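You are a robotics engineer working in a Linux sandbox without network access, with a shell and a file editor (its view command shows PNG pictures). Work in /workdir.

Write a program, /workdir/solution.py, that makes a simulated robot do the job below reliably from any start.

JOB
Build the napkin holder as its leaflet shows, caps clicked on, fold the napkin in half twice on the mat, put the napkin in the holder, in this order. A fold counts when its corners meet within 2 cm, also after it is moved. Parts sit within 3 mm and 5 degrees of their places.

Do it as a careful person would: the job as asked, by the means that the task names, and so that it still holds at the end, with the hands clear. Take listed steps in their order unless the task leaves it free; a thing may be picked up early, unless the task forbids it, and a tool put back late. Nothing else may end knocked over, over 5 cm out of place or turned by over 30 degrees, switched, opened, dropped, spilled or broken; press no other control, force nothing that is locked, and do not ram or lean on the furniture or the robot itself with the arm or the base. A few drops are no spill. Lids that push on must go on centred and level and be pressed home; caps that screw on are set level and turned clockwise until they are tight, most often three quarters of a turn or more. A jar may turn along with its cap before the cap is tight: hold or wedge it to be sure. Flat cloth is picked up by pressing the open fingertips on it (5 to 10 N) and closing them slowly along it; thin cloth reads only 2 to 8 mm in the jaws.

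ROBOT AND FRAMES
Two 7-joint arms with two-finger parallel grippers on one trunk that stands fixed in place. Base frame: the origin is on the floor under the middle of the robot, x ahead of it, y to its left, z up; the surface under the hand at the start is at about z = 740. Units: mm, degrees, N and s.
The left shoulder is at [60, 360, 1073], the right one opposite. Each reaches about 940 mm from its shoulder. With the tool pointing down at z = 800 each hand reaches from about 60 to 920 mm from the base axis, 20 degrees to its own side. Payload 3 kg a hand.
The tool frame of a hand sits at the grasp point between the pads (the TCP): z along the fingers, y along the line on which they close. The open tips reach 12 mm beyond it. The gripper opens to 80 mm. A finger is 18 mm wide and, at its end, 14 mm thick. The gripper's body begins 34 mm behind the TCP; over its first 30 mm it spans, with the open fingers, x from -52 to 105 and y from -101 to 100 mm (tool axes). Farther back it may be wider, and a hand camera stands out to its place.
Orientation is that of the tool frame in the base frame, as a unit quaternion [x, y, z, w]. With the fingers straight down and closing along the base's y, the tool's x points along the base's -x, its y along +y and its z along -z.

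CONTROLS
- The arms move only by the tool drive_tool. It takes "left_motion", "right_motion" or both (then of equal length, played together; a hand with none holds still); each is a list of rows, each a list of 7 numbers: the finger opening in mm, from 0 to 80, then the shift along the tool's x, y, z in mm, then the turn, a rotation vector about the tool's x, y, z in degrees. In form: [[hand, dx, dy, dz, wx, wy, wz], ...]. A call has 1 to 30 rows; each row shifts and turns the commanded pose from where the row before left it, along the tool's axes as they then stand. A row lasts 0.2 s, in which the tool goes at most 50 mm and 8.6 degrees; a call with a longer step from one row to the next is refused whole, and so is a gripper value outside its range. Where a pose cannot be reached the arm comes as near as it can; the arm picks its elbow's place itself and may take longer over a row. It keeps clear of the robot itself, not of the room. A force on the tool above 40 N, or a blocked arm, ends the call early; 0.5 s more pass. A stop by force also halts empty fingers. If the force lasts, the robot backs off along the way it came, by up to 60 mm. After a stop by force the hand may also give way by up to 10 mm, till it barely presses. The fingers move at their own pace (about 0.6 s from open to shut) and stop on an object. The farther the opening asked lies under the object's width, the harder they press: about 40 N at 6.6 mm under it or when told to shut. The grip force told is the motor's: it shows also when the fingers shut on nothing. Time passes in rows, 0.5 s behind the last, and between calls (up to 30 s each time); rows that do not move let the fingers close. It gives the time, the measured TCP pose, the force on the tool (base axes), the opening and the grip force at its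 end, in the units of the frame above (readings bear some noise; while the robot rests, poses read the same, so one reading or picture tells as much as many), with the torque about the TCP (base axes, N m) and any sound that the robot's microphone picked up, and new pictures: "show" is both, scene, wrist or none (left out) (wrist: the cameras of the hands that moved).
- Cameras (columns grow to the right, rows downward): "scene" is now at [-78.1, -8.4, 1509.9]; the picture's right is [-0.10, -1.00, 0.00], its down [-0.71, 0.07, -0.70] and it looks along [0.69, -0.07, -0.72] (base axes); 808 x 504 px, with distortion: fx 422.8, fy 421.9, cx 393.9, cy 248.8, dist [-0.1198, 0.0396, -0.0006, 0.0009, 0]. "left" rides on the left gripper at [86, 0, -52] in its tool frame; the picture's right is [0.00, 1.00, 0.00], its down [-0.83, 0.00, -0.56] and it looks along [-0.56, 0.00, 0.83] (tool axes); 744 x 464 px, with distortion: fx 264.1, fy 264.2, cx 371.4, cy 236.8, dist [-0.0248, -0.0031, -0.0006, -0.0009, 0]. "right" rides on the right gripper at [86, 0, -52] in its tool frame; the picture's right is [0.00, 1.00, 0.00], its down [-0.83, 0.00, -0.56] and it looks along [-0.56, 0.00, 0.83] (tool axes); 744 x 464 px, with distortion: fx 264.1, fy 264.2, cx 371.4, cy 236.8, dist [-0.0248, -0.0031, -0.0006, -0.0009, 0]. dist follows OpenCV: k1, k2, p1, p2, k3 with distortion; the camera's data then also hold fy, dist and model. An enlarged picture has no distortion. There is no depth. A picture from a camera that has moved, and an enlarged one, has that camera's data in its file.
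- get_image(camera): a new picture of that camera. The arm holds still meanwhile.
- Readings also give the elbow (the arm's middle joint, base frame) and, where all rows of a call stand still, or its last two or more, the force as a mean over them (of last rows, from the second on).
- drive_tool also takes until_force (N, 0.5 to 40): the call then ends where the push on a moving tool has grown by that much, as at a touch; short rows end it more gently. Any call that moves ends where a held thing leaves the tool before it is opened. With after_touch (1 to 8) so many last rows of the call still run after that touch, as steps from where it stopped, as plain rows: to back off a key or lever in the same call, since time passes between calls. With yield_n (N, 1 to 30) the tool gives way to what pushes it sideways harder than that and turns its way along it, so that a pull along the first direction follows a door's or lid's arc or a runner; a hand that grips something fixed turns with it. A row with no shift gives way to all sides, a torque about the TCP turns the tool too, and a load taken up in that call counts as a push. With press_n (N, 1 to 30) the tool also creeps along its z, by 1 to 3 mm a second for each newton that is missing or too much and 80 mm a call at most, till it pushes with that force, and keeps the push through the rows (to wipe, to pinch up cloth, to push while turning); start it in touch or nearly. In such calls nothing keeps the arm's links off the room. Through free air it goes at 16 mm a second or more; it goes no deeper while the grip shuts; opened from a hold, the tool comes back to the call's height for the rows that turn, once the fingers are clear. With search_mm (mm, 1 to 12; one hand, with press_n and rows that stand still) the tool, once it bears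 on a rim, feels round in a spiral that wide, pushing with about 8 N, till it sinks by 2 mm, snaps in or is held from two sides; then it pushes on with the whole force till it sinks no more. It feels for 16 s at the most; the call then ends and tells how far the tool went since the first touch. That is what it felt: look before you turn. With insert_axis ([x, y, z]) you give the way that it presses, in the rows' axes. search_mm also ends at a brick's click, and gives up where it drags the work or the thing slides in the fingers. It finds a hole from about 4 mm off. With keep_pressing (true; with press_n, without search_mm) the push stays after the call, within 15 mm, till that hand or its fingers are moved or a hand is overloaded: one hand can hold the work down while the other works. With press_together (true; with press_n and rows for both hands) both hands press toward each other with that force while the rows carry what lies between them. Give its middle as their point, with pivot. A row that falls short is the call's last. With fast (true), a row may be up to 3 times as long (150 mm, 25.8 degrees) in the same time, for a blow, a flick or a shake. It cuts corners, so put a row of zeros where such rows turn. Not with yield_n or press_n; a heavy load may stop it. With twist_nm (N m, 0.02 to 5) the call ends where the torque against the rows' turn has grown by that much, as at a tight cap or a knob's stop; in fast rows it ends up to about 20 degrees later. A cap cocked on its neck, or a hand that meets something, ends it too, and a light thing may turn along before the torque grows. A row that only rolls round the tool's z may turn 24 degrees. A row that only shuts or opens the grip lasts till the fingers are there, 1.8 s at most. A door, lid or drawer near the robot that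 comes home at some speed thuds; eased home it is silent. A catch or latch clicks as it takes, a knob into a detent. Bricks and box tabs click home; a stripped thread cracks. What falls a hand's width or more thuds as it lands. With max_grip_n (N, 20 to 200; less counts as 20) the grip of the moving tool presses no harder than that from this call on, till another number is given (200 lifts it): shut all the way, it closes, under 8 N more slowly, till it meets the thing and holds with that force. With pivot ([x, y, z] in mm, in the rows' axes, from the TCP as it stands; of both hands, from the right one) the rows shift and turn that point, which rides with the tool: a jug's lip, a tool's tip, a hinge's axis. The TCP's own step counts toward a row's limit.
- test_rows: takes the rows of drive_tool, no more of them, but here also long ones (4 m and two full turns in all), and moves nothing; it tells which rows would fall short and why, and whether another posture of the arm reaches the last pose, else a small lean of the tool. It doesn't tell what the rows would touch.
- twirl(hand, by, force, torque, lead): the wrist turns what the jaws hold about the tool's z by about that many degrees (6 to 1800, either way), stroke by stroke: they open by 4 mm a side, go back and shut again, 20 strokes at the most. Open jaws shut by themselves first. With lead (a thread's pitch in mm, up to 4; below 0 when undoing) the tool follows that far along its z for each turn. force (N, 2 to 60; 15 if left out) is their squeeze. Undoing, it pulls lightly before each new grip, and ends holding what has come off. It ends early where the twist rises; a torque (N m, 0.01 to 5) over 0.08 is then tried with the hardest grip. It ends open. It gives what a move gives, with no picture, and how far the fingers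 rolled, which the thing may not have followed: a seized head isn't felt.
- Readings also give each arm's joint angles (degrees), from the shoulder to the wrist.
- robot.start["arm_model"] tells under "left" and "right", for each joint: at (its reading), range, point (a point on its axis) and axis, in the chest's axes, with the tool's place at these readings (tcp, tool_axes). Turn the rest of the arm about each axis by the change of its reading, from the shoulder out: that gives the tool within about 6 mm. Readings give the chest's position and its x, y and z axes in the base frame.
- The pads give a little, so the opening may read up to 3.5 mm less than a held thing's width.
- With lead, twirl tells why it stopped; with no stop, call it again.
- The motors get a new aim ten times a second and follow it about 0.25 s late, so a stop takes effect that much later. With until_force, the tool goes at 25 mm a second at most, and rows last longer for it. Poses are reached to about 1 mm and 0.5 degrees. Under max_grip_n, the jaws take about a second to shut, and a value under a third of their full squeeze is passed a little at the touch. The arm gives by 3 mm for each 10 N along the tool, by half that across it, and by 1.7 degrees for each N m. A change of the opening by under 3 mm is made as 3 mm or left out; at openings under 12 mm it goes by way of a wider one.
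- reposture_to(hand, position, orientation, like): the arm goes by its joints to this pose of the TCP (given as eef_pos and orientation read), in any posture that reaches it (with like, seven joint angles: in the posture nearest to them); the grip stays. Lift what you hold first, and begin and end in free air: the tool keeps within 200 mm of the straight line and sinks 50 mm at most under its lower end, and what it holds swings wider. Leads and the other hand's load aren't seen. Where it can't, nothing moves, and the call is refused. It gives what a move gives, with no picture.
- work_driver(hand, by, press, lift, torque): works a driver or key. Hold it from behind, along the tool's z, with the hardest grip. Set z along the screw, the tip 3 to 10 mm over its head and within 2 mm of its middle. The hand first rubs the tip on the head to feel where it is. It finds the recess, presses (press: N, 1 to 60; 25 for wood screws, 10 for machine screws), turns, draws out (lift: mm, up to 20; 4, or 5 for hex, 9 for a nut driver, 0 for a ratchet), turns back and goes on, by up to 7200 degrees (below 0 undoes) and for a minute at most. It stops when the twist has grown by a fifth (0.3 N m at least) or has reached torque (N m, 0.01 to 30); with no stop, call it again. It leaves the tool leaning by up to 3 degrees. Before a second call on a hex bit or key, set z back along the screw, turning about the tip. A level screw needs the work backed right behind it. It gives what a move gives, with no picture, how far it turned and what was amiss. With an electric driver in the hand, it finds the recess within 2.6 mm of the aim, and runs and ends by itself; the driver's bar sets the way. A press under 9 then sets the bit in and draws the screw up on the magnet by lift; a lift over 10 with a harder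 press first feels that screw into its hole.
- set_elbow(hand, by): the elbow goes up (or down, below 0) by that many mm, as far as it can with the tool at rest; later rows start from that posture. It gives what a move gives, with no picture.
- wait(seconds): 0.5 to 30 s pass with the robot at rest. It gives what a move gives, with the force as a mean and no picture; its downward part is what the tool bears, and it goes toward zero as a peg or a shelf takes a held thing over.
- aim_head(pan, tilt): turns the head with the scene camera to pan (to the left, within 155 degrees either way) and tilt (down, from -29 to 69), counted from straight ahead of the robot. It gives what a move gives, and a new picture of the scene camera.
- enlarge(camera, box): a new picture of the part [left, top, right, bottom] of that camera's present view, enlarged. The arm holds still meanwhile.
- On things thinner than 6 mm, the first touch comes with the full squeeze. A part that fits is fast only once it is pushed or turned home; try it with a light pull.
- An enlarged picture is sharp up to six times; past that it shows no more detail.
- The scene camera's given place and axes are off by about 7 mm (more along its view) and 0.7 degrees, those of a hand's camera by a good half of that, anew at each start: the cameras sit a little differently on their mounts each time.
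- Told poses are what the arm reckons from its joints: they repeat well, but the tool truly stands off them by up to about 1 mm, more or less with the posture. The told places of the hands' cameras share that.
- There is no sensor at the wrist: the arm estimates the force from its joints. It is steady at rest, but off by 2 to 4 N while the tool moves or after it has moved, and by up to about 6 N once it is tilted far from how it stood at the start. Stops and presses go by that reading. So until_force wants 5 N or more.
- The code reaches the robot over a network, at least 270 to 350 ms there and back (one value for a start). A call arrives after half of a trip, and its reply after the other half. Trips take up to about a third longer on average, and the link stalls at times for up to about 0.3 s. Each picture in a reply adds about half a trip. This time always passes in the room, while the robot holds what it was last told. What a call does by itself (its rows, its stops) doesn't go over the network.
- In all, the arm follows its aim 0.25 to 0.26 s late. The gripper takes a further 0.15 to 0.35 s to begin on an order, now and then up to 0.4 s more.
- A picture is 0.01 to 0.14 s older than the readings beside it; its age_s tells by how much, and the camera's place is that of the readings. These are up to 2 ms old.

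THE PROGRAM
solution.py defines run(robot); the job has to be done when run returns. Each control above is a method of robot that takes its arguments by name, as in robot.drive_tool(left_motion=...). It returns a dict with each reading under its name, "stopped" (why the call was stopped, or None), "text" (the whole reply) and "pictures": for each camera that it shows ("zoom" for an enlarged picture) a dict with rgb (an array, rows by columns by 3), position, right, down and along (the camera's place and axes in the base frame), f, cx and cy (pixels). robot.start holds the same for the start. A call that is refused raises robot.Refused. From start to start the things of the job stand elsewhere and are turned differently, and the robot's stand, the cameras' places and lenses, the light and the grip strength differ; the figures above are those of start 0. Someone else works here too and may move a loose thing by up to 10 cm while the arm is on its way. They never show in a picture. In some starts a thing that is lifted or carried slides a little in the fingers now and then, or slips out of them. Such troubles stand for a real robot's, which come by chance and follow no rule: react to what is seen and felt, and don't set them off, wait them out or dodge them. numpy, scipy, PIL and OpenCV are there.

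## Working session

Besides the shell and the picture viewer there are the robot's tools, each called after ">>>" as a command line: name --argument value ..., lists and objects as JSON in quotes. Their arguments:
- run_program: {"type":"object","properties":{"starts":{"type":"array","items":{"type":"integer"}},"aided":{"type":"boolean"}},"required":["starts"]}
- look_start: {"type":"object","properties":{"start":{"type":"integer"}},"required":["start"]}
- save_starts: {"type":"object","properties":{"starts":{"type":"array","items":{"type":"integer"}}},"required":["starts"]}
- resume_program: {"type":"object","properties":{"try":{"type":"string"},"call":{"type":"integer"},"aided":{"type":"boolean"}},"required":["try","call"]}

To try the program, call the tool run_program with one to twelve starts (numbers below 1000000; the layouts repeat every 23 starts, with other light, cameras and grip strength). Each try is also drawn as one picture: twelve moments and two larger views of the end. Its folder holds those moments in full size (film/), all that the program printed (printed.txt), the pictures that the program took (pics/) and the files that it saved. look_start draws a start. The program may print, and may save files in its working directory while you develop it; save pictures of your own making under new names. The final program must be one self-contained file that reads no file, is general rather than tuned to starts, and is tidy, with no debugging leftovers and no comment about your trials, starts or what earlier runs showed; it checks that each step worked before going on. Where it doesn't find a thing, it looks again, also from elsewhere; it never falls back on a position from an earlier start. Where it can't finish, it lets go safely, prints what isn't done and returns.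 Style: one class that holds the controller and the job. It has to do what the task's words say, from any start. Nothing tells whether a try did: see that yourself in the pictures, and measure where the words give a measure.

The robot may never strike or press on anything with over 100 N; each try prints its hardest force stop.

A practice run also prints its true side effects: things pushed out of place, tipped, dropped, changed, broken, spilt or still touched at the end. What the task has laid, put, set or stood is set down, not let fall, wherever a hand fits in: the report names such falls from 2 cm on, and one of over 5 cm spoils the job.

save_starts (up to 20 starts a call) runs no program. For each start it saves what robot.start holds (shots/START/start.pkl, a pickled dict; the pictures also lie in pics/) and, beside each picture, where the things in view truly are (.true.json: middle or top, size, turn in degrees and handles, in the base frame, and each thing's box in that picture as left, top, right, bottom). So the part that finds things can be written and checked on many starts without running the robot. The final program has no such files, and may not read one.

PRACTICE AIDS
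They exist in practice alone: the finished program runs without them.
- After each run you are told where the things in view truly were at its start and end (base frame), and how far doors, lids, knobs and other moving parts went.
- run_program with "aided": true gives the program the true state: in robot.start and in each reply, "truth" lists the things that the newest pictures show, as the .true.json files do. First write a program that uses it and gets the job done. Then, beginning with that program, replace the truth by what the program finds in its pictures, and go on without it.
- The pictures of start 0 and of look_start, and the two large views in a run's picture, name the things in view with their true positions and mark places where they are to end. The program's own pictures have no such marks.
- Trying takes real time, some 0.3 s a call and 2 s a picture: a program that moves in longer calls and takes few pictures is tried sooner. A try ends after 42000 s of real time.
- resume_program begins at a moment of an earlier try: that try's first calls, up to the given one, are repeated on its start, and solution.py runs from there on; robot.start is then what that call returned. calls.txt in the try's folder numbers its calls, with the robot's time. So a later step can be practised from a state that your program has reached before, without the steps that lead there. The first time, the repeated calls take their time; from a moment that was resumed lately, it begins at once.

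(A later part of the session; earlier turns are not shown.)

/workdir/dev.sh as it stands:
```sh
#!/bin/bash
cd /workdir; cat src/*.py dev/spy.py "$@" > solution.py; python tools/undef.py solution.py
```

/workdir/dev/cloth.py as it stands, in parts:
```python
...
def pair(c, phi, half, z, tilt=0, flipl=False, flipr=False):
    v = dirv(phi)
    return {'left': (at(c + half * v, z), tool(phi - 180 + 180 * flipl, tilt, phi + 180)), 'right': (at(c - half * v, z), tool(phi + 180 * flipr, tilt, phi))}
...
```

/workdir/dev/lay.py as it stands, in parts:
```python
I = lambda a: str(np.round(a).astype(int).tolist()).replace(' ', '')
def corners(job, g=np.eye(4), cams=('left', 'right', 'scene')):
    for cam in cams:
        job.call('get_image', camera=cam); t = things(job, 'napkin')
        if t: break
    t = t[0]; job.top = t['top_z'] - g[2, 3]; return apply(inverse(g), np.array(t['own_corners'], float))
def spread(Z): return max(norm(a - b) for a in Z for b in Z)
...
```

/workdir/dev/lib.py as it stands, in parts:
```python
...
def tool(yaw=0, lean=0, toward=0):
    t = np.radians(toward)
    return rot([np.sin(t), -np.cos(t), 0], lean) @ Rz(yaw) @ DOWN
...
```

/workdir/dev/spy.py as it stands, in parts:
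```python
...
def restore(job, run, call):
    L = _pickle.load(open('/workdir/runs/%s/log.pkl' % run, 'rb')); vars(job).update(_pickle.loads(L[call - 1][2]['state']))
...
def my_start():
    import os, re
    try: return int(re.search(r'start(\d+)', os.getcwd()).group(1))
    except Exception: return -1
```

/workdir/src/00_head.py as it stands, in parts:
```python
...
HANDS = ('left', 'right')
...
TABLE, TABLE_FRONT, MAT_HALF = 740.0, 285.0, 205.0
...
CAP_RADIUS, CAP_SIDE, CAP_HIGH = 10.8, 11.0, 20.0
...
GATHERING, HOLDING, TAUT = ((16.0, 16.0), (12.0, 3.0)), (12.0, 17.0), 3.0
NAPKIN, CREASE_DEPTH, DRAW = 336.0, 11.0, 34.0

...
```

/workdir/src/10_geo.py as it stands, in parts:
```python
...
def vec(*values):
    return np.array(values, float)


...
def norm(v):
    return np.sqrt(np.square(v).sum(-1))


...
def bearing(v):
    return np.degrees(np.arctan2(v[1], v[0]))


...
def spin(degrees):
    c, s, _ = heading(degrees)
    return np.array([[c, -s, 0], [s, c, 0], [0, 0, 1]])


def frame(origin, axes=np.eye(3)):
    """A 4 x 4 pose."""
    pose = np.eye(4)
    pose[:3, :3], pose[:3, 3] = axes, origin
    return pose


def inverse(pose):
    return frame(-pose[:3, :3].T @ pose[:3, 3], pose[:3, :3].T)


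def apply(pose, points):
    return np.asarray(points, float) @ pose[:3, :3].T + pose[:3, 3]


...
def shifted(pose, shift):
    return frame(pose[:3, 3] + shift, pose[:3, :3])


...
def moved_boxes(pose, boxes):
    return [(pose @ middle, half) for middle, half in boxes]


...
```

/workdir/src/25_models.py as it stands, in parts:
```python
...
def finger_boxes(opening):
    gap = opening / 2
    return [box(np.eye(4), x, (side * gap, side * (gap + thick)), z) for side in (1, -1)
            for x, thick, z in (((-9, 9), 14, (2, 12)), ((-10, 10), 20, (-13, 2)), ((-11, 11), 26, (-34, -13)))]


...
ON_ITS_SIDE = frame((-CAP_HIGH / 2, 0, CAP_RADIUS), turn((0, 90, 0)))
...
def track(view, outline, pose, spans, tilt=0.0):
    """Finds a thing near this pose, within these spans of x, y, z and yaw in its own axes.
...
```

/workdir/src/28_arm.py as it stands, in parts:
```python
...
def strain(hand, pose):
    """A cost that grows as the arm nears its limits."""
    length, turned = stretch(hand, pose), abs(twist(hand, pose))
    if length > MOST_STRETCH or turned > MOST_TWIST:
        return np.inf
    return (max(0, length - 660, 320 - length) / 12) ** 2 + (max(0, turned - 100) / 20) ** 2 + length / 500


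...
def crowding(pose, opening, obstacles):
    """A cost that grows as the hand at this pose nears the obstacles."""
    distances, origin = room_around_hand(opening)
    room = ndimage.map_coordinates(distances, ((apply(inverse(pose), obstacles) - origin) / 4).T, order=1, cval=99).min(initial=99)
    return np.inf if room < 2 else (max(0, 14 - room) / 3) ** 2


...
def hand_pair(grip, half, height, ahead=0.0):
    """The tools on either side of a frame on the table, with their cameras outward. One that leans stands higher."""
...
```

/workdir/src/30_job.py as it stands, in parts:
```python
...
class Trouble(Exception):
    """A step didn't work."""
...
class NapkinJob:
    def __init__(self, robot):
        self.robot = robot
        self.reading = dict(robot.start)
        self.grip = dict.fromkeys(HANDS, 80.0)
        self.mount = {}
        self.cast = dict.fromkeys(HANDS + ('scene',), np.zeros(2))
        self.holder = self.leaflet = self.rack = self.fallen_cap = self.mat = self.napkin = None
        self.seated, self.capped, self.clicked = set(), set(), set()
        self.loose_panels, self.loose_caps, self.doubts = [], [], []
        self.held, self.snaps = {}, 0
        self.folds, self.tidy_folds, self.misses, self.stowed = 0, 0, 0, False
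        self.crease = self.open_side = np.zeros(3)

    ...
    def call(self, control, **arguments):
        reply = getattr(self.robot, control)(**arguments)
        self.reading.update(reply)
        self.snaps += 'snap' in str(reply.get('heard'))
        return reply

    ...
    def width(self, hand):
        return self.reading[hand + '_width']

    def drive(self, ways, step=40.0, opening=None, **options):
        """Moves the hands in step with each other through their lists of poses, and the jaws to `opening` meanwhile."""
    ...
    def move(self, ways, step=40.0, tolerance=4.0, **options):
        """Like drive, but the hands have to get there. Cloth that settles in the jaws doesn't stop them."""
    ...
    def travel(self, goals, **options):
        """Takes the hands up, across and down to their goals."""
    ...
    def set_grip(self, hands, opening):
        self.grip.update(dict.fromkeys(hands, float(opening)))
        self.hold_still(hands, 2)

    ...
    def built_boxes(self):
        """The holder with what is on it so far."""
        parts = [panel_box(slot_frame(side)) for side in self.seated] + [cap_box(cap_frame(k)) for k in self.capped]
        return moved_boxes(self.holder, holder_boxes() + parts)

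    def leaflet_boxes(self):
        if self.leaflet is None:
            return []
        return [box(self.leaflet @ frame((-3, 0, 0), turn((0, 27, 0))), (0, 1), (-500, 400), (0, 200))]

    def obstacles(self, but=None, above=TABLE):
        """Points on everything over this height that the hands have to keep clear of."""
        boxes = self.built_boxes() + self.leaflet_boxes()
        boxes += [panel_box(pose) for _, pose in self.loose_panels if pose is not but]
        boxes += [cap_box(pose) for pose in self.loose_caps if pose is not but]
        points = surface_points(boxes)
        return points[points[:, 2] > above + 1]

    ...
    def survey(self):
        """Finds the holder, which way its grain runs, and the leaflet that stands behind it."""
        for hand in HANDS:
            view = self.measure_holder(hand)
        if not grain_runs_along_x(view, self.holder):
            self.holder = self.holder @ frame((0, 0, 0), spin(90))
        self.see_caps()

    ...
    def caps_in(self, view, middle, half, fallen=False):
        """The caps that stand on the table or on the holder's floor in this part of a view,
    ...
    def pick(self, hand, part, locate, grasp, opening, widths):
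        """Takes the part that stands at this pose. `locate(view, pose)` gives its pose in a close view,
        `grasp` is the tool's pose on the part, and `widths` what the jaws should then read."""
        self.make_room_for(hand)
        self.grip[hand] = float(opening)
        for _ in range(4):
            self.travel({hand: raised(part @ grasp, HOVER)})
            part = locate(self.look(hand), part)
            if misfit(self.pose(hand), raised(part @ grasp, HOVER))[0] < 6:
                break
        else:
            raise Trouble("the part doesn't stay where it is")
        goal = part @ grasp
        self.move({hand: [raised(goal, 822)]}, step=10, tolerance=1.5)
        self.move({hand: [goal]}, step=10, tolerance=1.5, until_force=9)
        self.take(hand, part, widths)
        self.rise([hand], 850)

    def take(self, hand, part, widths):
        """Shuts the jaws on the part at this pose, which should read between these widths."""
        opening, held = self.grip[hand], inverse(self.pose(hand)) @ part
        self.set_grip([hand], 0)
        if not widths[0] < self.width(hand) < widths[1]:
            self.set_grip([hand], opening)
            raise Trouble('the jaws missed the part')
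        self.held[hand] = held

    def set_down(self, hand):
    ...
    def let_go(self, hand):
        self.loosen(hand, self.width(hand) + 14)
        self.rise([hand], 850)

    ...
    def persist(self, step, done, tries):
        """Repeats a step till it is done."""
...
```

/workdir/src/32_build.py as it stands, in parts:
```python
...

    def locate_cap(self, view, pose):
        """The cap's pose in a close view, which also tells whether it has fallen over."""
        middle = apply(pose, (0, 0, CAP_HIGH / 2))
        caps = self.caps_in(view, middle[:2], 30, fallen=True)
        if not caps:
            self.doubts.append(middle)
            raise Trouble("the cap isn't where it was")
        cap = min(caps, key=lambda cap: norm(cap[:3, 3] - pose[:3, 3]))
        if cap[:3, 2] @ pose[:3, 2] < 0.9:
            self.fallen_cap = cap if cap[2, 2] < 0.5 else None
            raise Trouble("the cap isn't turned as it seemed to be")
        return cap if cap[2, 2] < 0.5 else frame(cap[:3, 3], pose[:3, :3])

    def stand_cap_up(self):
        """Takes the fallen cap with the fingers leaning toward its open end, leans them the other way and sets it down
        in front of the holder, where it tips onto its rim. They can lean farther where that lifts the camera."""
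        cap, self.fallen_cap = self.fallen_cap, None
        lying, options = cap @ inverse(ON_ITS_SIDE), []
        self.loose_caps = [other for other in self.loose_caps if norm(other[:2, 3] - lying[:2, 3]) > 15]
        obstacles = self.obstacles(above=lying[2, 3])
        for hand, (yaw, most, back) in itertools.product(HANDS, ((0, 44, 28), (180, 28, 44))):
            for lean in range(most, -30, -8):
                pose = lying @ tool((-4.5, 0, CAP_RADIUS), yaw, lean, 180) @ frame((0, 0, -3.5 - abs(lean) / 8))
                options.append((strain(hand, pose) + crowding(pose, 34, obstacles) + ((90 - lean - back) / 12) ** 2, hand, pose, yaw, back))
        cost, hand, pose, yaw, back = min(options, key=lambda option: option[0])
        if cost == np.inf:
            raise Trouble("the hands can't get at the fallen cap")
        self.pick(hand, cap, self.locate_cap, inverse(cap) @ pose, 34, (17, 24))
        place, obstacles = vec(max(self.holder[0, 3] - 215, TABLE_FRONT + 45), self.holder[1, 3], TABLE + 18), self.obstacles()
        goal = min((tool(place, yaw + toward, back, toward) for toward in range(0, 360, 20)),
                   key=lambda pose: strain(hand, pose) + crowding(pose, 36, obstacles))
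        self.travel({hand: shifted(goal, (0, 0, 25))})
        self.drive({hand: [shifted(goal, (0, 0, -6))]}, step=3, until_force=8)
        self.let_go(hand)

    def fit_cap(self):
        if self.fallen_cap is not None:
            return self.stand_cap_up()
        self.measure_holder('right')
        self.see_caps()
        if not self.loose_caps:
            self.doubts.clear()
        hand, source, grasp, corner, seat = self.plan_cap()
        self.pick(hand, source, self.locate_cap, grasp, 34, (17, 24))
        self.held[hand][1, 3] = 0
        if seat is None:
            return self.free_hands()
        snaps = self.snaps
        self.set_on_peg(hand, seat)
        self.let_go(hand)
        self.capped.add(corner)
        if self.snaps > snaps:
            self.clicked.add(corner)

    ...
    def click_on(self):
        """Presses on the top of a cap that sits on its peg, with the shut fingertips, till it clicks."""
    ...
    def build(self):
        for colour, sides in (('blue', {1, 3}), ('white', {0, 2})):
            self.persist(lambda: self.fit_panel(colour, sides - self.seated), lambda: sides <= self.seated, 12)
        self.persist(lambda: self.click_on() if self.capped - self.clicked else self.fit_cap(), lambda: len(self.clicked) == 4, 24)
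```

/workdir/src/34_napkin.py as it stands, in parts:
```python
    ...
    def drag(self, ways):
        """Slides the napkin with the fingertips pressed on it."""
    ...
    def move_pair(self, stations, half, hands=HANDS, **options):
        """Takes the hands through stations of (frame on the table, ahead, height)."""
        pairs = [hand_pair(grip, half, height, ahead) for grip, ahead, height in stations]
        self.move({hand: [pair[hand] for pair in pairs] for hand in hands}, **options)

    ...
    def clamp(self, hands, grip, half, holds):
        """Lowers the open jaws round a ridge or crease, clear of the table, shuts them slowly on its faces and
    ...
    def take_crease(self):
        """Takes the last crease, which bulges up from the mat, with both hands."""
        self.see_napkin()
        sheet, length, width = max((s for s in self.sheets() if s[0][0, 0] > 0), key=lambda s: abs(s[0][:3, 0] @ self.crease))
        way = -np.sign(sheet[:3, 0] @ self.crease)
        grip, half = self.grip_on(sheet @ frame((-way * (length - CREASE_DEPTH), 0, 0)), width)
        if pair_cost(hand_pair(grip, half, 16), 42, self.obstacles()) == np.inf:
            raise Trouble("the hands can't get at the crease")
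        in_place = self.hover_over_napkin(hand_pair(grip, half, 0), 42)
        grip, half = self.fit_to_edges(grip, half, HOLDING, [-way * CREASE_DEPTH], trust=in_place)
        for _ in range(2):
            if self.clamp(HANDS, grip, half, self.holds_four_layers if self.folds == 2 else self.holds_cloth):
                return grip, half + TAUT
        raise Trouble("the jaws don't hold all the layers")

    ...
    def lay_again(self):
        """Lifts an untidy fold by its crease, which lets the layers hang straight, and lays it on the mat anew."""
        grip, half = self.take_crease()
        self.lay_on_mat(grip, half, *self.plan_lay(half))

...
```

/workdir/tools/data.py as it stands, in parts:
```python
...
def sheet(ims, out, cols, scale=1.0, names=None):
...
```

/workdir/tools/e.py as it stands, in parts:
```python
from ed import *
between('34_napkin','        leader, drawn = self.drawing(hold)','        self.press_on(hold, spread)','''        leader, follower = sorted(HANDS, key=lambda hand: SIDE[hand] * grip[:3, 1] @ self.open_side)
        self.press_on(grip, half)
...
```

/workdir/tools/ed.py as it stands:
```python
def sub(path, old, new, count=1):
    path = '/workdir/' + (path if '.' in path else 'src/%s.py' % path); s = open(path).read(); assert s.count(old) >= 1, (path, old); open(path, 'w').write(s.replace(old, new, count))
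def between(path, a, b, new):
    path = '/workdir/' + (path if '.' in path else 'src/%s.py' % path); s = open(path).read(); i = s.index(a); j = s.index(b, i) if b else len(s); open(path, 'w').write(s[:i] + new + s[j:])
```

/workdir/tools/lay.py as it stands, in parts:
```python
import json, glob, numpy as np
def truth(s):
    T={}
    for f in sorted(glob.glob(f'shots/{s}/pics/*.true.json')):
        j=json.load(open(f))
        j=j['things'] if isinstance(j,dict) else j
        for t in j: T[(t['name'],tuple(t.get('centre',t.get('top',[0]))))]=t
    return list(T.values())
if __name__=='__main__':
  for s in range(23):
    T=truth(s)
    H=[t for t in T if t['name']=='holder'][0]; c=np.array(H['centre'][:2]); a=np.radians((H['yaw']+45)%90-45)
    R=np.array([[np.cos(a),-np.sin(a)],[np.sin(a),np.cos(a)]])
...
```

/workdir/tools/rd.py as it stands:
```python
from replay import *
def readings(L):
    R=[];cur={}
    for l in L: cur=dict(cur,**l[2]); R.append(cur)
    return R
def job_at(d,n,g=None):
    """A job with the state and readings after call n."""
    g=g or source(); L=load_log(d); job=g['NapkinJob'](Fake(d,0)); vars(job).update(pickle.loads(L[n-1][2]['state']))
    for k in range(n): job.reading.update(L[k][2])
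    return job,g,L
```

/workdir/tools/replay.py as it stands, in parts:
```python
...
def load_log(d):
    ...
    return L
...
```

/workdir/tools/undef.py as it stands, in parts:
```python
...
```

```bash
cd /workdir/tools; python3 - <<'E'
from ed import *
sub('30_job', "self.loose_panels, self.loose_caps, self.doubts = [], [], []", "self.loose_panels, self.loose_caps, self.doubts, self.bumps = [], [], [], []")
sub('30_job', "        boxes = self.built_boxes() + self.leaflet_boxes()\n", "        boxes = self.built_boxes() + self.leaflet_boxes() + self.bumps\n")
sub('30_job', """        self.move({hand: [goal]}, step=10, tolerance=1.5, until_force=9)
        self.take(hand, part, widths)
""", """        try:
            self.move({hand: [goal]}, step=10, tolerance=1.5, until_force=9)
        except Trouble:
            self.bumps += moved_boxes(shifted(self.pose(hand), (0, 0, -10)), finger_boxes(opening)[::3])
            raise
        self.take(hand, part, widths)
""")
sub('30_job', """`grasp` is the tool's pose on the part, and `widths` what the jaws should then read.\"\"\"""",
 """`grasp` is the tool's pose on the part, and `widths` what the jaws should then read.
        Where the fingertips bump into something, the next try keeps clear.\"\"\"""")
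sub('30_job', "        self.held[hand] = held\n", "        self.held[hand], self.bumps = held, []\n")
between('32_build', "    def locate_cap(", "    def fit_cap(", '''    def locate_cap(self, view, pose):
        """The cap's pose in a close view, which also tells whether it has fallen over."""
        if pose[2, 2] < 0.5:
            lying, support = track(view, lying_cap_outline, pose @ inverse(ON_ITS_SIDE), (4, 4, 0.3, 5))
            if support > 0.75:
                return lying @ ON_ITS_SIDE
        middle = apply(pose, (0, 0, CAP_HIGH / 2))
        caps = self.caps_in(view, middle[:2], 30, fallen=True)
        if not caps:
            self.doubts.append(middle)
            raise Trouble("the cap isn't where it was")
        cap = min(caps, key=lambda cap: norm(cap[:3, 3] - pose[:3, 3]))
        if cap[:3, 2] @ pose[:3, 2] < 0.9:
            self.fallen_cap = cap if cap[2, 2] < 0.5 else None
            raise Trouble("the cap isn't turned as it seemed to be")
        return cap if cap[2, 2] < 0.5 else frame(cap[:3, 3], pose[:3, :3])

    def stand_cap_up(self):
        """Takes the fallen cap with the fingers leaning toward its open end, leans them the other way and sets it down
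        in front of the holder, where it tips onto its rim. They can lean farther where that lifts the camera.
        A cap with no room at its sides is taken by its ends and only laid there."""
        cap, self.fallen_cap = self.fallen_cap, None
        lying = cap @ inverse(ON_ITS_SIDE)
        self.loose_caps = [other for other in self.loose_caps if norm(other[:2, 3] - lying[:2, 3]) > 15]
        obstacles = self.obstacles(above=lying[2, 3])
        grasps = [(((90 - lean - back) / 12) ** 2, tool((-4.5, 0, CAP_RADIUS), yaw, lean, 180), 3.5 + abs(lean) / 8, yaw, back)
                  for yaw, most, back in ((0, 44, 28), (180, 28, 44)) for lean in range(most, -30, -8)]
        grasps += [(60, tool((0, 0, CAP_RADIUS), yaw, lean, 90), 6, yaw, 0) for yaw in (90, 270) for lean in (0, 24, -24)]
        options = []
        for hand, (effort, grasp, short, yaw, back) in itertools.product(HANDS, grasps):
            pose = lying @ grasp @ frame((0, 0, -short))
            options.append((effort + strain(hand, pose) + crowding(pose, 34, obstacles), hand, pose, yaw, back))
        cost, hand, pose, yaw, back = min(options, key=lambda option: option[0])
        if cost == np.inf:
            self.bumps = []
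            raise Trouble("the hands can't get at the fallen cap")
        self.pick(hand, cap, self.locate_cap, inverse(cap) @ pose, 34, (17, 24))
        place, obstacles = vec(max(self.holder[0, 3] - 215, TABLE_FRONT + 45), self.holder[1, 3], TABLE + 18), self.obstacles()
        goal = min((tool(place, yaw + toward, back, toward) for toward in range(0, 360, 20)),
                   key=lambda pose: strain(hand, pose) + crowding(pose, 36, obstacles))
        self.travel({hand: shifted(goal, (0, 0, 25))})
        self.drive({hand: [shifted(goal, (0, 0, -6))]}, step=3, until_force=8)
        self.let_go(hand)

''')
E
cd ..; cat > dev/u3.py <<'E'
def main(job):
    restore(job, '250_start494', 171); job.grip = {'left': 80.0, 'right': 34.0}; job.bumps = []
    job.persist(lambda: job.click_on() if job.capped - job.clicked else job.fit_cap(), lambda: len(job.clicked) == 4, 10)
E
./dev.sh dev/u3.py; grep -n "take_crease\|clamp" runs/250_start498/spy.txt | tail -12 | cut -c1-200; cat dev/s7.py dev/lay.py dev/arch.py
```

```text
340:#283 clamp>move_pair  l [485.5, 348.0, 757.5] w32.2 F[-1, 2, 1] r [534.4, 216.9, 757.8] w31.7 F[2, 1, 1]
341:#284 pinch_two_layers>clamp  l [485.5, 347.8, 757.7] w4.7 F[-1, 2, 1] r [534.9, 216.8, 757.4] w3.6 F[1, 1, 2]
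342:#285 clamp>move_pair  l [485.3, 347.3, 776.4] w4.7 F[-3, 1, 0] r [534.7, 215.9, 776.1] w3.6 F[1, 2, 0]
369:#309 take_crease>hover_over_napkin  l [539.6, 373.4, 850.2] w41.9 F[-3, -1, -1] r [517.3, 235.8, 850.6] w41.6 F[1, 0, 0]
370:#310 take_crease>hover_over_napkin camera=left
371:#311 take_crease>hover_over_napkin camera=right
373:#313 take_crease>fit_to_edges camera=left
374:#314 take_crease>fit_to_edges camera=right
375:#315 clamp>move_pair  l [533.9, 373.4, 763.3] w41.9 F[-3, 1, 0] r [512.7, 235.6, 762.4] w41.6 F[0, 1, 2]
376:#316 clamp>move_pair  l [533.9, 373.6, 757.9] w41.9 F[-1, 1, 0] r [512.2, 235.5, 757.9] w41.6 F[2, 0, 2]
377:#317 take_crease>clamp  l [534.1, 373.2, 758.3] w3.9 F[-2, 0, 2] r [512.2, 235.6, 757.8] w3.9 F[1, 0, 4]
378:#318 clamp>move_pair  l [534.3, 373.5, 775.4] w3.9 F[-1, 0, -2] r [512.0, 235.6, 776.0] w3.9 F[0, 2, 0]
def main(job):
    global DRAW
    s = my_start(); out = []; job.survey(); obstacles = job.obstacles
    DRAW, OPEN = VARIANTS[s % len(VARIANTS)]; out.append('V%d,%d' % (DRAW, OPEN))
    def obs(*a, **k):
        keep = job.seated, job.capped; job.seated = job.capped = {0, 1, 2, 3}
        r = obstacles(*a, **k); job.seated, job.capped = keep; return r
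    job.obstacles = obs; lay = job.lay_cloth; drag = job.drag; set_grip = job.set_grip; move_pair = job.move_pair
    W = lambda hs=HANDS: '/'.join('%.1f' % job.width(h) for h in hs)
    def ti(self, *a): Exception.__init__(self, *a); out.append('!%s#%d' % (a[0][4:20], len(_LOG)))
    Trouble.__init__ = ti
    def set_grip2(hands, o):
        if len(hands) == 2 and _sys._getframe(1).f_code.co_name == 'pinch_two_layers': o = OPEN
        set_grip(hands, o)
    def move_pair2(st, half, hands=HANDS, **k):
        move_pair(st, half, hands, **k)
        if len(hands) == 2 and st[-1][2] == 18 and _sys._getframe(2).f_code.co_name == 'pinch_two_layers':
            out.append('a%d' % arch_depth(job.look('left')))
    def drag2(w): out.append('d'); drag(w)
    job.drag = drag2; job.set_grip = set_grip2; job.move_pair = move_pair2
    def lay2(half, release, way, path):
        w = W(); lay(half, release, way, path); Z = corners(job, release)
        D = sorted(norm(a - b) for a, b in itertools.combinations(Z, 2))
        out.append('(%s) e%d%st%d' % (w, spread(Z), I(Z[:, 0] * way - 150), job.top) if job.folds else 'f%d' % D[1])
    job.lay_cloth = lay2
    try:
        job.persist(job.fold, lambda: job.folds == 2, 5)
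        done = []
        def again(): job.lay_again(); done.append(1)
        job.persist(again, lambda: done, 2)
    except Trouble: pass
    finally: open('summary.txt', 'w').write(' '.join(out))
VARIANTS = [(32, 30), (32, 34), (36, 32)]
I = lambda a: str(np.round(a).astype(int).tolist()).replace(' ', '')
def corners(job, g=np.eye(4), cams=('left', 'right', 'scene')):
    for cam in cams:
        job.call('get_image', camera=cam); t = things(job, 'napkin')
        if t: break
    t = t[0]; job.top = t['top_z'] - g[2, 3]; return apply(inverse(g), np.array(t['own_corners'], float))
def spread(Z): return max(norm(a - b) for a in Z for b in Z)
START = ((255, 178), (238, 161))
PATHS = dict(A=MAT_PATH,
  B=START + ((180, 145), (140, 110), (95, 70), (55, 35), (35, 20)) + DRAG,
  C=START + ((200, 140), (160, 100), (120, 60), (90, 32), (70, 18), (60, 16), (24, 16), (3, 16), (0, 19)),
  D=START + ((180, 145), (140, 110), (95, 70), (55, 35), (35, 23), (24, 20), (0, 20)),
  E=START + ((200, 140), (160, 100), (120, 60), (90, 34), (70, 24), (24, 20), (0, 19)))
def trial(job, release, way, half, name, out, zoom=False):
    st = [(release, way * a, z) for a, z in PATHS[name]]
    job.move_pair(st[:1], half, step=18); job.hold_still(HANDS, 3); Z = corners(job, release); out.append('\n  %s H%s' % (name, I(178 - Z[:, 2])))
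    job.move_pair([s for s in st[1:] if abs(s[1]) > 25], half, step=12, tolerance=8); Z = corners(job, release); out.append('x' + I(Z[:, 0] * way))
    job.move_pair([s for s in st[1:] if abs(s[1]) <= 25], half, step=6, tolerance=8); Z = corners(job, release)
    out.append('e%d x%s ' % (spread(Z), I(Z[:, 0] * way)) + ' '.join('w%.1f F%d z%.0f' % (job.width(h), job.reading[h + '_contact_force'][2], job.pose(h)[2, 3]) for h in HANDS))
    if zoom: job.call('enlarge', camera='right', box=[272, 190, 472, 340])
def arch_depth(view):
    """How deep a notch the napkin's outline has between the open jaws, where its lowest layer arches off the table."""
    xs, ys = np.arange(24, -36, -0.5), np.arange(-40, 41, 1.0)
    side = frame(at(view['tool'][:3, 3], TABLE), spin(yaw_of(view['tool']))) @ frame((HOLDING[0], 0, 0))
    edge = xs[np.cumsum(1 - 2 * cloth_at(view, side, xs, ys), axis=0).argmax(0)]
    return np.median(edge[np.abs(ys) > 28]) - ndimage.median_filter(edge, 3)[np.abs(ys) < 16].min()
```

>>> resume_program --try "runs/250_start494" --call 171 --aided true

```text
start 494: the program ran to its end; ended at 573 s after 109 calls; force stops 0; side effects: none; picture: runs/251_start494/film.png
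truly, at the start (base frame, mm): holder middle [589.0, -80.0, 768.0], turned -74.0 degrees; snowflake panel middle [560.0, -292.0, 764.0], turned 9.0 degrees; lettered panel middle [565.0, -327.0, 764.0], turned 9.0 degrees; snowflake panel middle [570.0, -363.0, 764.0], turned 9.0 degrees; lettered panel middle [576.0, -399.0, 764.0], turned 9.0 degrees; snow cap middle [816.0, -70.0, 750.0], turned -71.0 degrees; snow cap middle [781.0, -256.0, 750.0], turned 163.0 degrees; snow cap middle [786.0, -186.0, 750.0], turned 69.0 degrees; snow cap middle [726.0, -364.0, 750.0], turned 39.0 degrees; napkin middle [720.0, 311.0, 741.0], its own corners [[541.0, 466.0, 741.0], [563.0, 135.0, 741.0], [898.0, 163.0, 741.0], [877.0, 480.0, 741.0]], 98% lying open; mat top [710.0, 260.0, 740.0], turned 90.0 degrees; holder top [589.0, -80.0, 748.0], turned 106.0 degrees; panel rest middle [568.0, -345.0, 748.0], turned -81.0 degrees; long snowflake arm middle [585.0, -472.0, 746.0], turned -3.0 degrees; long snowflake arm middle [585.0, -538.0, 746.0], turned 1.0 degrees; long snowflake arm middle [735.0, -472.0, 746.0], turned 3.0 degrees
truly, at the end (base frame, mm): holder middle [583.0, -87.0, 768.0], turned -75.0 degrees; snowflake panel middle [612.0, -193.0, 768.0], turned 15.0 degrees; lettered panel middle [477.0, -117.0, 768.0], turned 105.0 degrees; snowflake panel middle [555.0, 19.0, 768.0], turned 15.0 degrees; lettered panel middle [690.0, -58.0, 768.0], turned 105.0 degrees; snow cap middle [660.0, 48.0, 798.0], turned -131.0 degrees; snow cap middle [506.0, -222.0, 798.0], turned -176.0 degrees; snow cap middle [448.0, -10.0, 798.0], turned 89.0 degrees; snow cap middle [409.0, -104.0, 750.0], turned 40.0 degrees; napkin middle [720.0, 311.0, 741.0], its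 own corners [[541.0, 466.0, 741.0], [563.0, 135.0, 741.0], [898.0, 163.0, 741.0], [877.0, 480.0, 741.0]], 98% lying open; holder top [583.0, -87.0, 748.0], turned 105.0 degrees; long snowflake arm middle [585.0, -670.0, 746.0], turned 3.0 degrees; long snowflake arm middle [585.0, -604.0, 746.0], turned -2.0 degrees; long snowflake arm middle [585.0, -538.0, 746.0], turned 1.0 degrees; panel rest middle [566.0, -345.0, 748.0], turned -82.0 degrees; long snowflake arm middle [585.0, -472.0, 746.0], turned -3.0 degrees
the cap isn't turned as it seemed to be
a move was stopped: stopped in row 7 (right hand): the force on the tool changed by as much as was asked; the commanded pose now lies on the row's line, as far along as the tool got
the cap isn't turned as it seemed to be
the cap isn't where it was
the cap isn't where it was
the cap isn't turned as it seemed to be
Traceback (most recent call last):
  File "solution.py", line 2032, in run
    (main if 'main' in globals() else NapkinJob.run)(job)
    ~~~~~~~~~~~~~~~~~~~~~~~~~~~~~~~~~~~~~~~~~~~~~~~~^^^^^
  File "solution.py", line 2046, in main
    job.persist(lambda: job.click_on() if job.capped - job.clicked else job.fit_cap(), lambda: len(job.clicked) == 4, 10)
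    ~~~~~~~~~~~^^^^^^^^^^^^^^^^^^^^^^^^^^^^^^^^^^^^^^^^^^^^^^^^^^^^^^^^^^^^^^^^^^^^^^^^^^^^^^^^^^^^^^^^^^^^^^^^^^^^^^^^^^
  File "solution.py", line 1294, in persist
    raise Trouble('a step failed again and again')
<run_path>.Trouble: a step failed again and again

calls 109 time 573
```

```bash
cd /workdir; grep -v "track track_holder" runs/251_start494/spy.txt | cut -c1-150 | grep -v "line_up\|click_on\|settle\|set_on_peg\|travel" | head -90; cd tools; python3 - <<'E'
from rd import *
L=load_log('/workdir/runs/251_start494'); last=None
for i,l in enumerate(L):
    t=[(tuple(x['centre']),x.get('tilt')) for x in truth(l[2],'snow cap') if x['centre'][2]<780]
    if t and t!=last: print(i+1,t); last=t
E
```

```text
#2 measure_holder>views camera=right
#4 see_caps>views camera=right
#6 fit_cap>pick camera=right
#6    TROUBLE the cap isn't turned as it seemed to be
#7 free_hands>rise  r [603.2, -310.5, 898.8] w33.9 F[0, -2, -3]
#9 stand_cap_up>pick camera=right
#9    track locate_cap sup 0.93 step [-1.25 -0.97  0.02 -0.    0.    1.12]
#10 stand_cap_up>pick  r [602.0, -307.6, 821.1] w33.9 F[-1, -1, -2]
#11 stand_cap_up>pick until_force=9 r [602.7, -307.2, 771.1] w33.9 F[0, -2, -2] STOP stopped in row 7 (right hand): the force on the tool changed by a
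#11    TROUBLE a move was stopped: stopped in row 7 (right hand): the force on the tool changed by as much as was asked; the commanded pose now lies o
#12 free_hands>rise  r [602.0, -306.5, 899.6] w33.9 F[-1, 0, -3]
#14 measure_holder>views camera=right
#16 see_caps>views camera=right
#18 fit_cap>pick camera=right
#18    TROUBLE the cap isn't turned as it seemed to be
#19 free_hands>rise  r [604.0, -311.1, 900.0] w33.9 F[0, 0, -2]
#21 stand_cap_up>pick camera=right
#21    track locate_cap sup 1.00 step [-0.25 -0.05 -0.    0.    0.    0.27]
#22 stand_cap_up>pick  r [602.8, -310.6, 822.3] w33.9 F[1, -1, -2]
#23 stand_cap_up>pick until_force=9 r [603.1, -310.7, 756.5] w33.9 F[0, -1, -2]
#24 take>set_grip  r [603.1, -310.7, 756.3] w19.5 F[0, -1, -1]
#25 pick>rise  r [602.5, -311.0, 849.9] w19.5 F[1, -1, -3]
#27 fit_cap>stand_cap_up until_force=8 r [370.7, -85.9, 756.4] w19.5 F[1, -1, -2] STOP stopped in row 11 (right hand): the force on the tool changed b
#28 loosen>set_grip  r [370.6, -85.9, 756.3] w33.3 F[0, -1, -2]
#29 let_go>rise  r [370.9, -86.4, 849.6] w33.3 F[0, -1, -3]
#31 measure_holder>views camera=right
#33 see_caps>views camera=right
#35 see_caps>views camera=right
#37 fit_cap>pick camera=right
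#37    TROUBLE the cap isn't where it was
#38 free_hands>rise  r [780.9, -467.3, 898.7] w33.3 F[1, 0, -1]
#40 measure_holder>views camera=right
#42 see_caps>views camera=right
#44 see_caps>views camera=right
#46 fit_cap>pick camera=right
#46    TROUBLE the cap isn't where it was
#47 free_hands>rise  r [632.1, -473.8, 899.3] w33.3 F[-1, -1, -2]
#49 measure_holder>views camera=right
#51 see_caps>views camera=right
#53 see_caps>views camera=right
#55 see_caps>views camera=right
#57 see_caps>views camera=right
#59 fit_cap>pick camera=right
#60 fit_cap>pick  r [814.9, -69.7, 822.2] w33.3 F[1, -3, 0]
#61 fit_cap>pick until_force=9 r [814.7, -71.3, 756.1] w33.3 F[1, -2, -1]
#62 take>set_grip  r [814.8, -71.3, 756.3] w20.5 F[1, -2, -1]
#63 pick>rise  r [814.4, -71.4, 850.3] w20.5 F[0, -2, -2]
#65    track locate_held sup 0.93 step [-0.31 -0.01 -0.08  0.   -0.    0.  ]
#67    track locate_held sup 0.85 step [ 0.15  0.04 -0.08  0.   -0.    0.  ]
#71 loosen>set_grip  r [659.4, 48.5, 805.4] w34.6 F[1, -1, -1]
#72 let_go>rise  r [659.2, 48.1, 849.8] w34.6 F[0, 0, -3]
#80 measure_holder>views camera=right
#82 see_caps>views camera=right
#84 see_caps>views camera=right
#86 see_caps>views camera=right
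#88 see_caps>views camera=right
#90 search>views camera=right
#92 search>views camera=right
#94 search>views camera=right
#96 fit_cap>pick camera=right
#96    TROUBLE the cap isn't turned as it seemed to be
#97 free_hands>rise  r [371.9, -84.9, 899.7] w33.9 F[0, -1, -3]
#99 park>swing_elbow hand=right position=[480.7, -700.2, 1020.7] orientation=[-0.002, 1.0, 0.0, -0.001] like=[-49.460813823362926, 35.0, 15.0, 123.8, 
#101 stand_cap_up>pick camera=left
#101    track locate_cap sup 1.00 step [-0.28  2.18 -0.01 -0.    0.    0.02]
#102 stand_cap_up>pick  l [369.9, -90.3, 821.3] w34.6 F[0, 0, 1]
#103 stand_cap_up>pick until_force=9 l [369.1, -89.2, 755.1] w34.6 F[-1, 3, 1]
#104 take>set_grip  l [369.1, -89.1, 755.1] w20.8 F[0, 3, 1]
#105 pick>rise  l [369.3, -89.9, 850.3] w20.8 F[0, -1, -1]
#107 fit_cap>stand_cap_up until_force=8 l [369.3, -87.3, 755.1] w20.8 F[0, 0, 1] STOP stopped in row 11 (left hand): the force on the tool changed by 
#108 loosen>set_grip  l [369.3, -87.3, 755.1] w34.9 F[0, 0, 1]
#109 let_go>rise  l [368.6, -86.1, 849.6] w34.9 F[-2, 1, -1]
#109    TROUBLE a step failed again and again
1 [((816.0, -70.0, 750.0), 0), ((602.0, -310.0, 750.0), 95)]
24 [((816.0, -70.0, 750.0), 0), ((602.0, -311.0, 751.0), 93)]
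25 [((816.0, -70.0, 750.0), 0)]
26 [((816.0, -70.0, 750.0), 0), ((370.0, -87.0, 779.0), 93)]
27 [((816.0, -70.0, 750.0), 0), ((372.0, -86.0, 751.0), 93)]
28 [((816.0, -70.0, 750.0), 0), ((372.0, -86.0, 750.0), 95)]
62 [((816.0, -71.0, 750.0), 0), ((372.0, -86.0, 750.0), 95)]
63 [((372.0, -86.0, 750.0), 95)]
104 [((370.0, -85.0, 751.0), 95)]
107 [((375.0, -89.0, 755.0), 55)]
108 [((409.0, -105.0, 750.0), 106)]
109 [((409.0, -104.0, 750.0), 107)]
```

```bash
cd /workdir/tools; python3 - <<'E'
from rd import *
d='/workdir/runs/251_start494'
for n in (28,103,107):
    job,g,L=job_at(d,n); h='right' if n<50 else 'left'
    print(n,g['yaw_and_lean'](job.pose(h)))
job,g,L=job_at(d,97); print(job.fallen_cap, job.holder)
E
```

```text
28 (np.float64(170.01583766781673), array([-0.13, -0.22,  0.  ]))
103 (np.float64(-100.22739934036461), array([ 3.92, -0.76,  0.  ]))
107 (np.float64(160.019803319315), array([-14.78, -41.26,   0.  ]))
[[  0.    -0.98   0.18 370.72]
 [  0.     0.18   0.98 -95.21]
 [ -1.     0.     0.   750.8 ]
 [  0.     0.     0.     1.  ]] [[ -0.27  -0.96   0.   583.34]
 [  0.96  -0.27   0.   -86.61]
 [  0.     0.     1.   740.  ]
 [  0.     0.     0.     1.  ]]
```

```bash
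cd /workdir/tools; python3 - <<'E'
from ed import *
sub('32_build', """        goal = min((tool(place, yaw + toward, back, toward) for toward in range(0, 360, 20)),
                   key=lambda pose: strain(hand, pose) + crowding(pose, 36, obstacles))
""", """        goals = [((not back) * abs(toward - 180) / 10, tool(place, yaw + toward, back, toward)) for toward in range(0, 360, 20)]
        _, goal = min(goals, key=lambda pair: pair[0] + strain(hand, pair[1]) + crowding(pair[1], 36, obstacles))
""")
sub('32_build', "A cap with no room at its sides is taken by its ends and only laid there.", "A cap with no room at its sides is taken by its ends and only laid there, with its dome toward the robot.")
sub('32_build', "lambda: len(self.clicked) == 4, 24)", "lambda: len(self.clicked) == 4, 32)")
E
cd ..; cat > dev/u4.py <<'E'
def main(job):
    global CREASE_DEPTH
    restore(job, '250_start498', 314); job.grip = {'left': 42.0, 'right': 42.0}; job.bumps = []
    l, r = vec(533.9, 373.5, TABLE), vec(512.4, 235.5, TABLE); grip = frame((l + r) / 2, spin(bearing(l - r) - 90)); half = norm(l - r) / 2
    way = -np.sign(grip[:3, 0] @ job.crease)
    grip = grip @ frame((way * (DEPTH - 11), 0, 0))
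    out = [I(corners(job, grip)[:, 0])]
    job.set_grip(HANDS, OPEN)
    def shot(): job.call('enlarge', camera='left', box=[272, 265, 472, 415]); job.call('enlarge', camera='right', box=[272, 265, 472, 415])
    job.move_pair([(grip, 0, 40)], half, step=8); shot()
    job.move_pair([(grip, 0, 23)], half, step=8); job.move_pair([(grip, 0, 18)], half, step=4); shot()
    ok = job.clamp(HANDS, grip, half, job.holds_four_layers); shot()
    print(out, ok, I(corners(job, grip)[:, 0]), job.width('left'), job.width('right'))
OPEN, DEPTH = 32, 10
E
./dev.sh dev/u4.py dev/lay.py
```

```text
(no output)
```

>>> resume_program --try "runs/250_start498" --call 314 --aided true

```text
start 498: the program ran to its end; ended at 725 s after 16 calls; force stops 0; side effects: plaid napkin is still touched; picture: runs/252_start498/film.png
truly, at the start (base frame, mm): holder middle [563.0, 23.0, 768.0], turned -88.0 degrees; snowflake panel middle [621.0, -145.0, 764.0], turned 1.0 degrees; lettered panel middle [622.0, -181.0, 764.0], turned 1.0 degrees; snowflake panel middle [622.0, -217.0, 764.0], turned 1.0 degrees; lettered panel middle [623.0, -253.0, 764.0], turned 1.0 degrees; snow cap middle [749.0, 15.0, 750.0], turned -96.0 degrees; snow cap middle [811.0, 28.0, 750.0], turned -123.0 degrees; snow cap middle [764.0, -142.0, 750.0], turned -39.0 degrees; snow cap middle [761.0, -87.0, 750.0], turned -137.0 degrees; napkin middle [671.0, 390.0, 741.0], its own corners [[451.0, 476.0, 741.0], [582.0, 170.0, 741.0], [889.0, 309.0, 741.0], [762.0, 601.0, 741.0]], 98% lying open; mat top [710.0, 360.0, 740.0], turned 90.0 degrees; holder top [563.0, 23.0, 748.0], turned 92.0 degrees; panel rest middle [622.0, -199.0, 748.0], turned -89.0 degrees; long snowflake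 arm middle [585.0, -372.0, 746.0], turned -3.0 degrees; long snowflake arm middle [735.0, -372.0, 746.0], turned 3.0 degrees; long snowflake arm middle [585.0, -438.0, 746.0], turned 1.0 degrees
truly, at the end (base frame, mm): holder middle [559.0, 16.0, 768.0], turned -86.0 degrees; snowflake panel middle [552.0, 126.0, 768.0], turned 4.0 degrees; lettered panel middle [669.0, 24.0, 768.0], turned 94.0 degrees; snowflake panel middle [565.0, -93.0, 768.0], turned 4.0 degrees; lettered panel middle [449.0, 10.0, 768.0], turned 94.0 degrees; snow cap middle [456.0, -101.0, 798.0], turned -30.0 degrees; snow cap middle [442.0, 119.0, 798.0], turned 144.0 degrees; napkin middle [589.0, 295.0, 745.0], its own corners [[680.0, 361.0, 743.0], [675.0, 361.0, 741.0], [678.0, 363.0, 742.0], [677.0, 362.0, 743.0]], 24% lying open; mat top [710.0, 360.0, 740.0], turned 90.0 degrees; holder top [559.0, 16.0, 748.0], turned 94.0 degrees; panel rest middle [623.0, -197.0, 748.0], turned -88.0 degrees
['[159,154,156,155]'] True [147,142,145,144] 4.7 3.9
calls 16 time 724
```

```bash
cd /workdir/tools; python3 - <<'E'
from rd import *
fs=sorted(glob.glob('/workdir/runs/252_start498/pics/*zoom*.png'))[-6:]
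ims=[np.array(Image.open(f).convert('RGB')) for f in fs]
sheet([ims[i] for i in (0,2,4,1,3,5)],'/workdir/v/a.png',3,0.6,list(range(6)))
E
```

```text
(no output)
```

View /workdir/v/a.png

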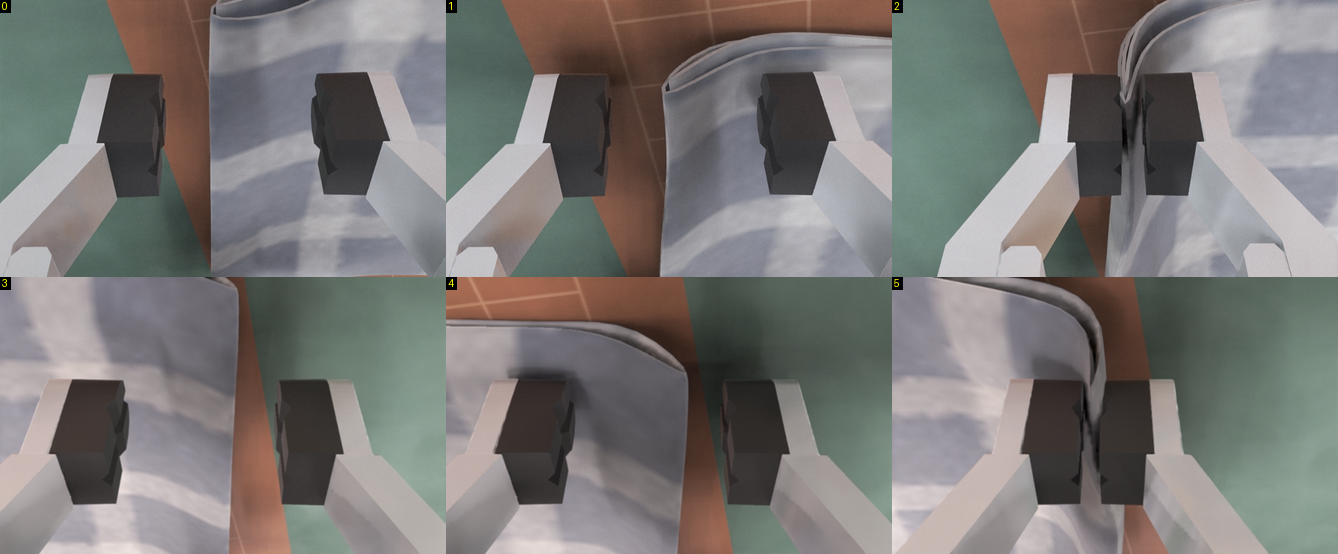

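```bash
cd /workdir/tools; python3 - <<'E'
from ed import *
sub('00_head', "NAPKIN, CREASE_DEPTH, DRAW = 336.0, 11.0, 34.0", "NAPKIN, CREASE_DEPTH, DRAW = 336.0, 10.0, 34.0")
sub('34_napkin', "hand_pair(grip, half, 16), 42,", "hand_pair(grip, half, 16), 32,")
sub('34_napkin', "hand_pair(grip, half, 0), 42)", "hand_pair(grip, half, 0), 32)")
E
cd ..; cat > dev/s8.py <<'E'
def main(job):
    s = my_start(); out = []; job.survey(); obstacles = job.obstacles
    def obs(*a, **k):
        keep = job.seated, job.capped; job.seated = job.capped = {0, 1, 2, 3}
        r = obstacles(*a, **k); job.seated, job.capped = keep; return r
    job.obstacles = obs; lay = job.lay_cloth; drag = job.drag
    W = lambda hs=HANDS: '/'.join('%.1f' % job.width(h) for h in hs)
    def ti(self, *a): Exception.__init__(self, *a); out.append('!%s#%d' % (a[0][4:20], len(_LOG)))
    Trouble.__init__ = ti
    def drag2(w): out.append('d'); drag(w)
    job.drag = drag2
    def lay2(half, release, way, path):
        w = W(); lay(half, release, way, path); Z = corners(job, release)
        D = sorted(norm(a - b) for a, b in itertools.combinations(Z, 2))
        out.append('(%s) e%d%st%d' % (w, spread(Z), I(Z[:, 0] * way - 150), job.top) if job.folds else 'f%d' % D[1])
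    job.lay_cloth = lay2
    try:
        job.persist(job.fold, lambda: job.folds == 2, 5)
        done = []
        def again(): job.lay_again(); done.append(1)
        job.persist(again, lambda: len(done) == 3, 5)
    except Trouble: pass
    finally: open('summary.txt', 'w').write(' '.join(out))
E
./dev.sh dev/s8.py dev/lay.py
```

```text
(no output)
```

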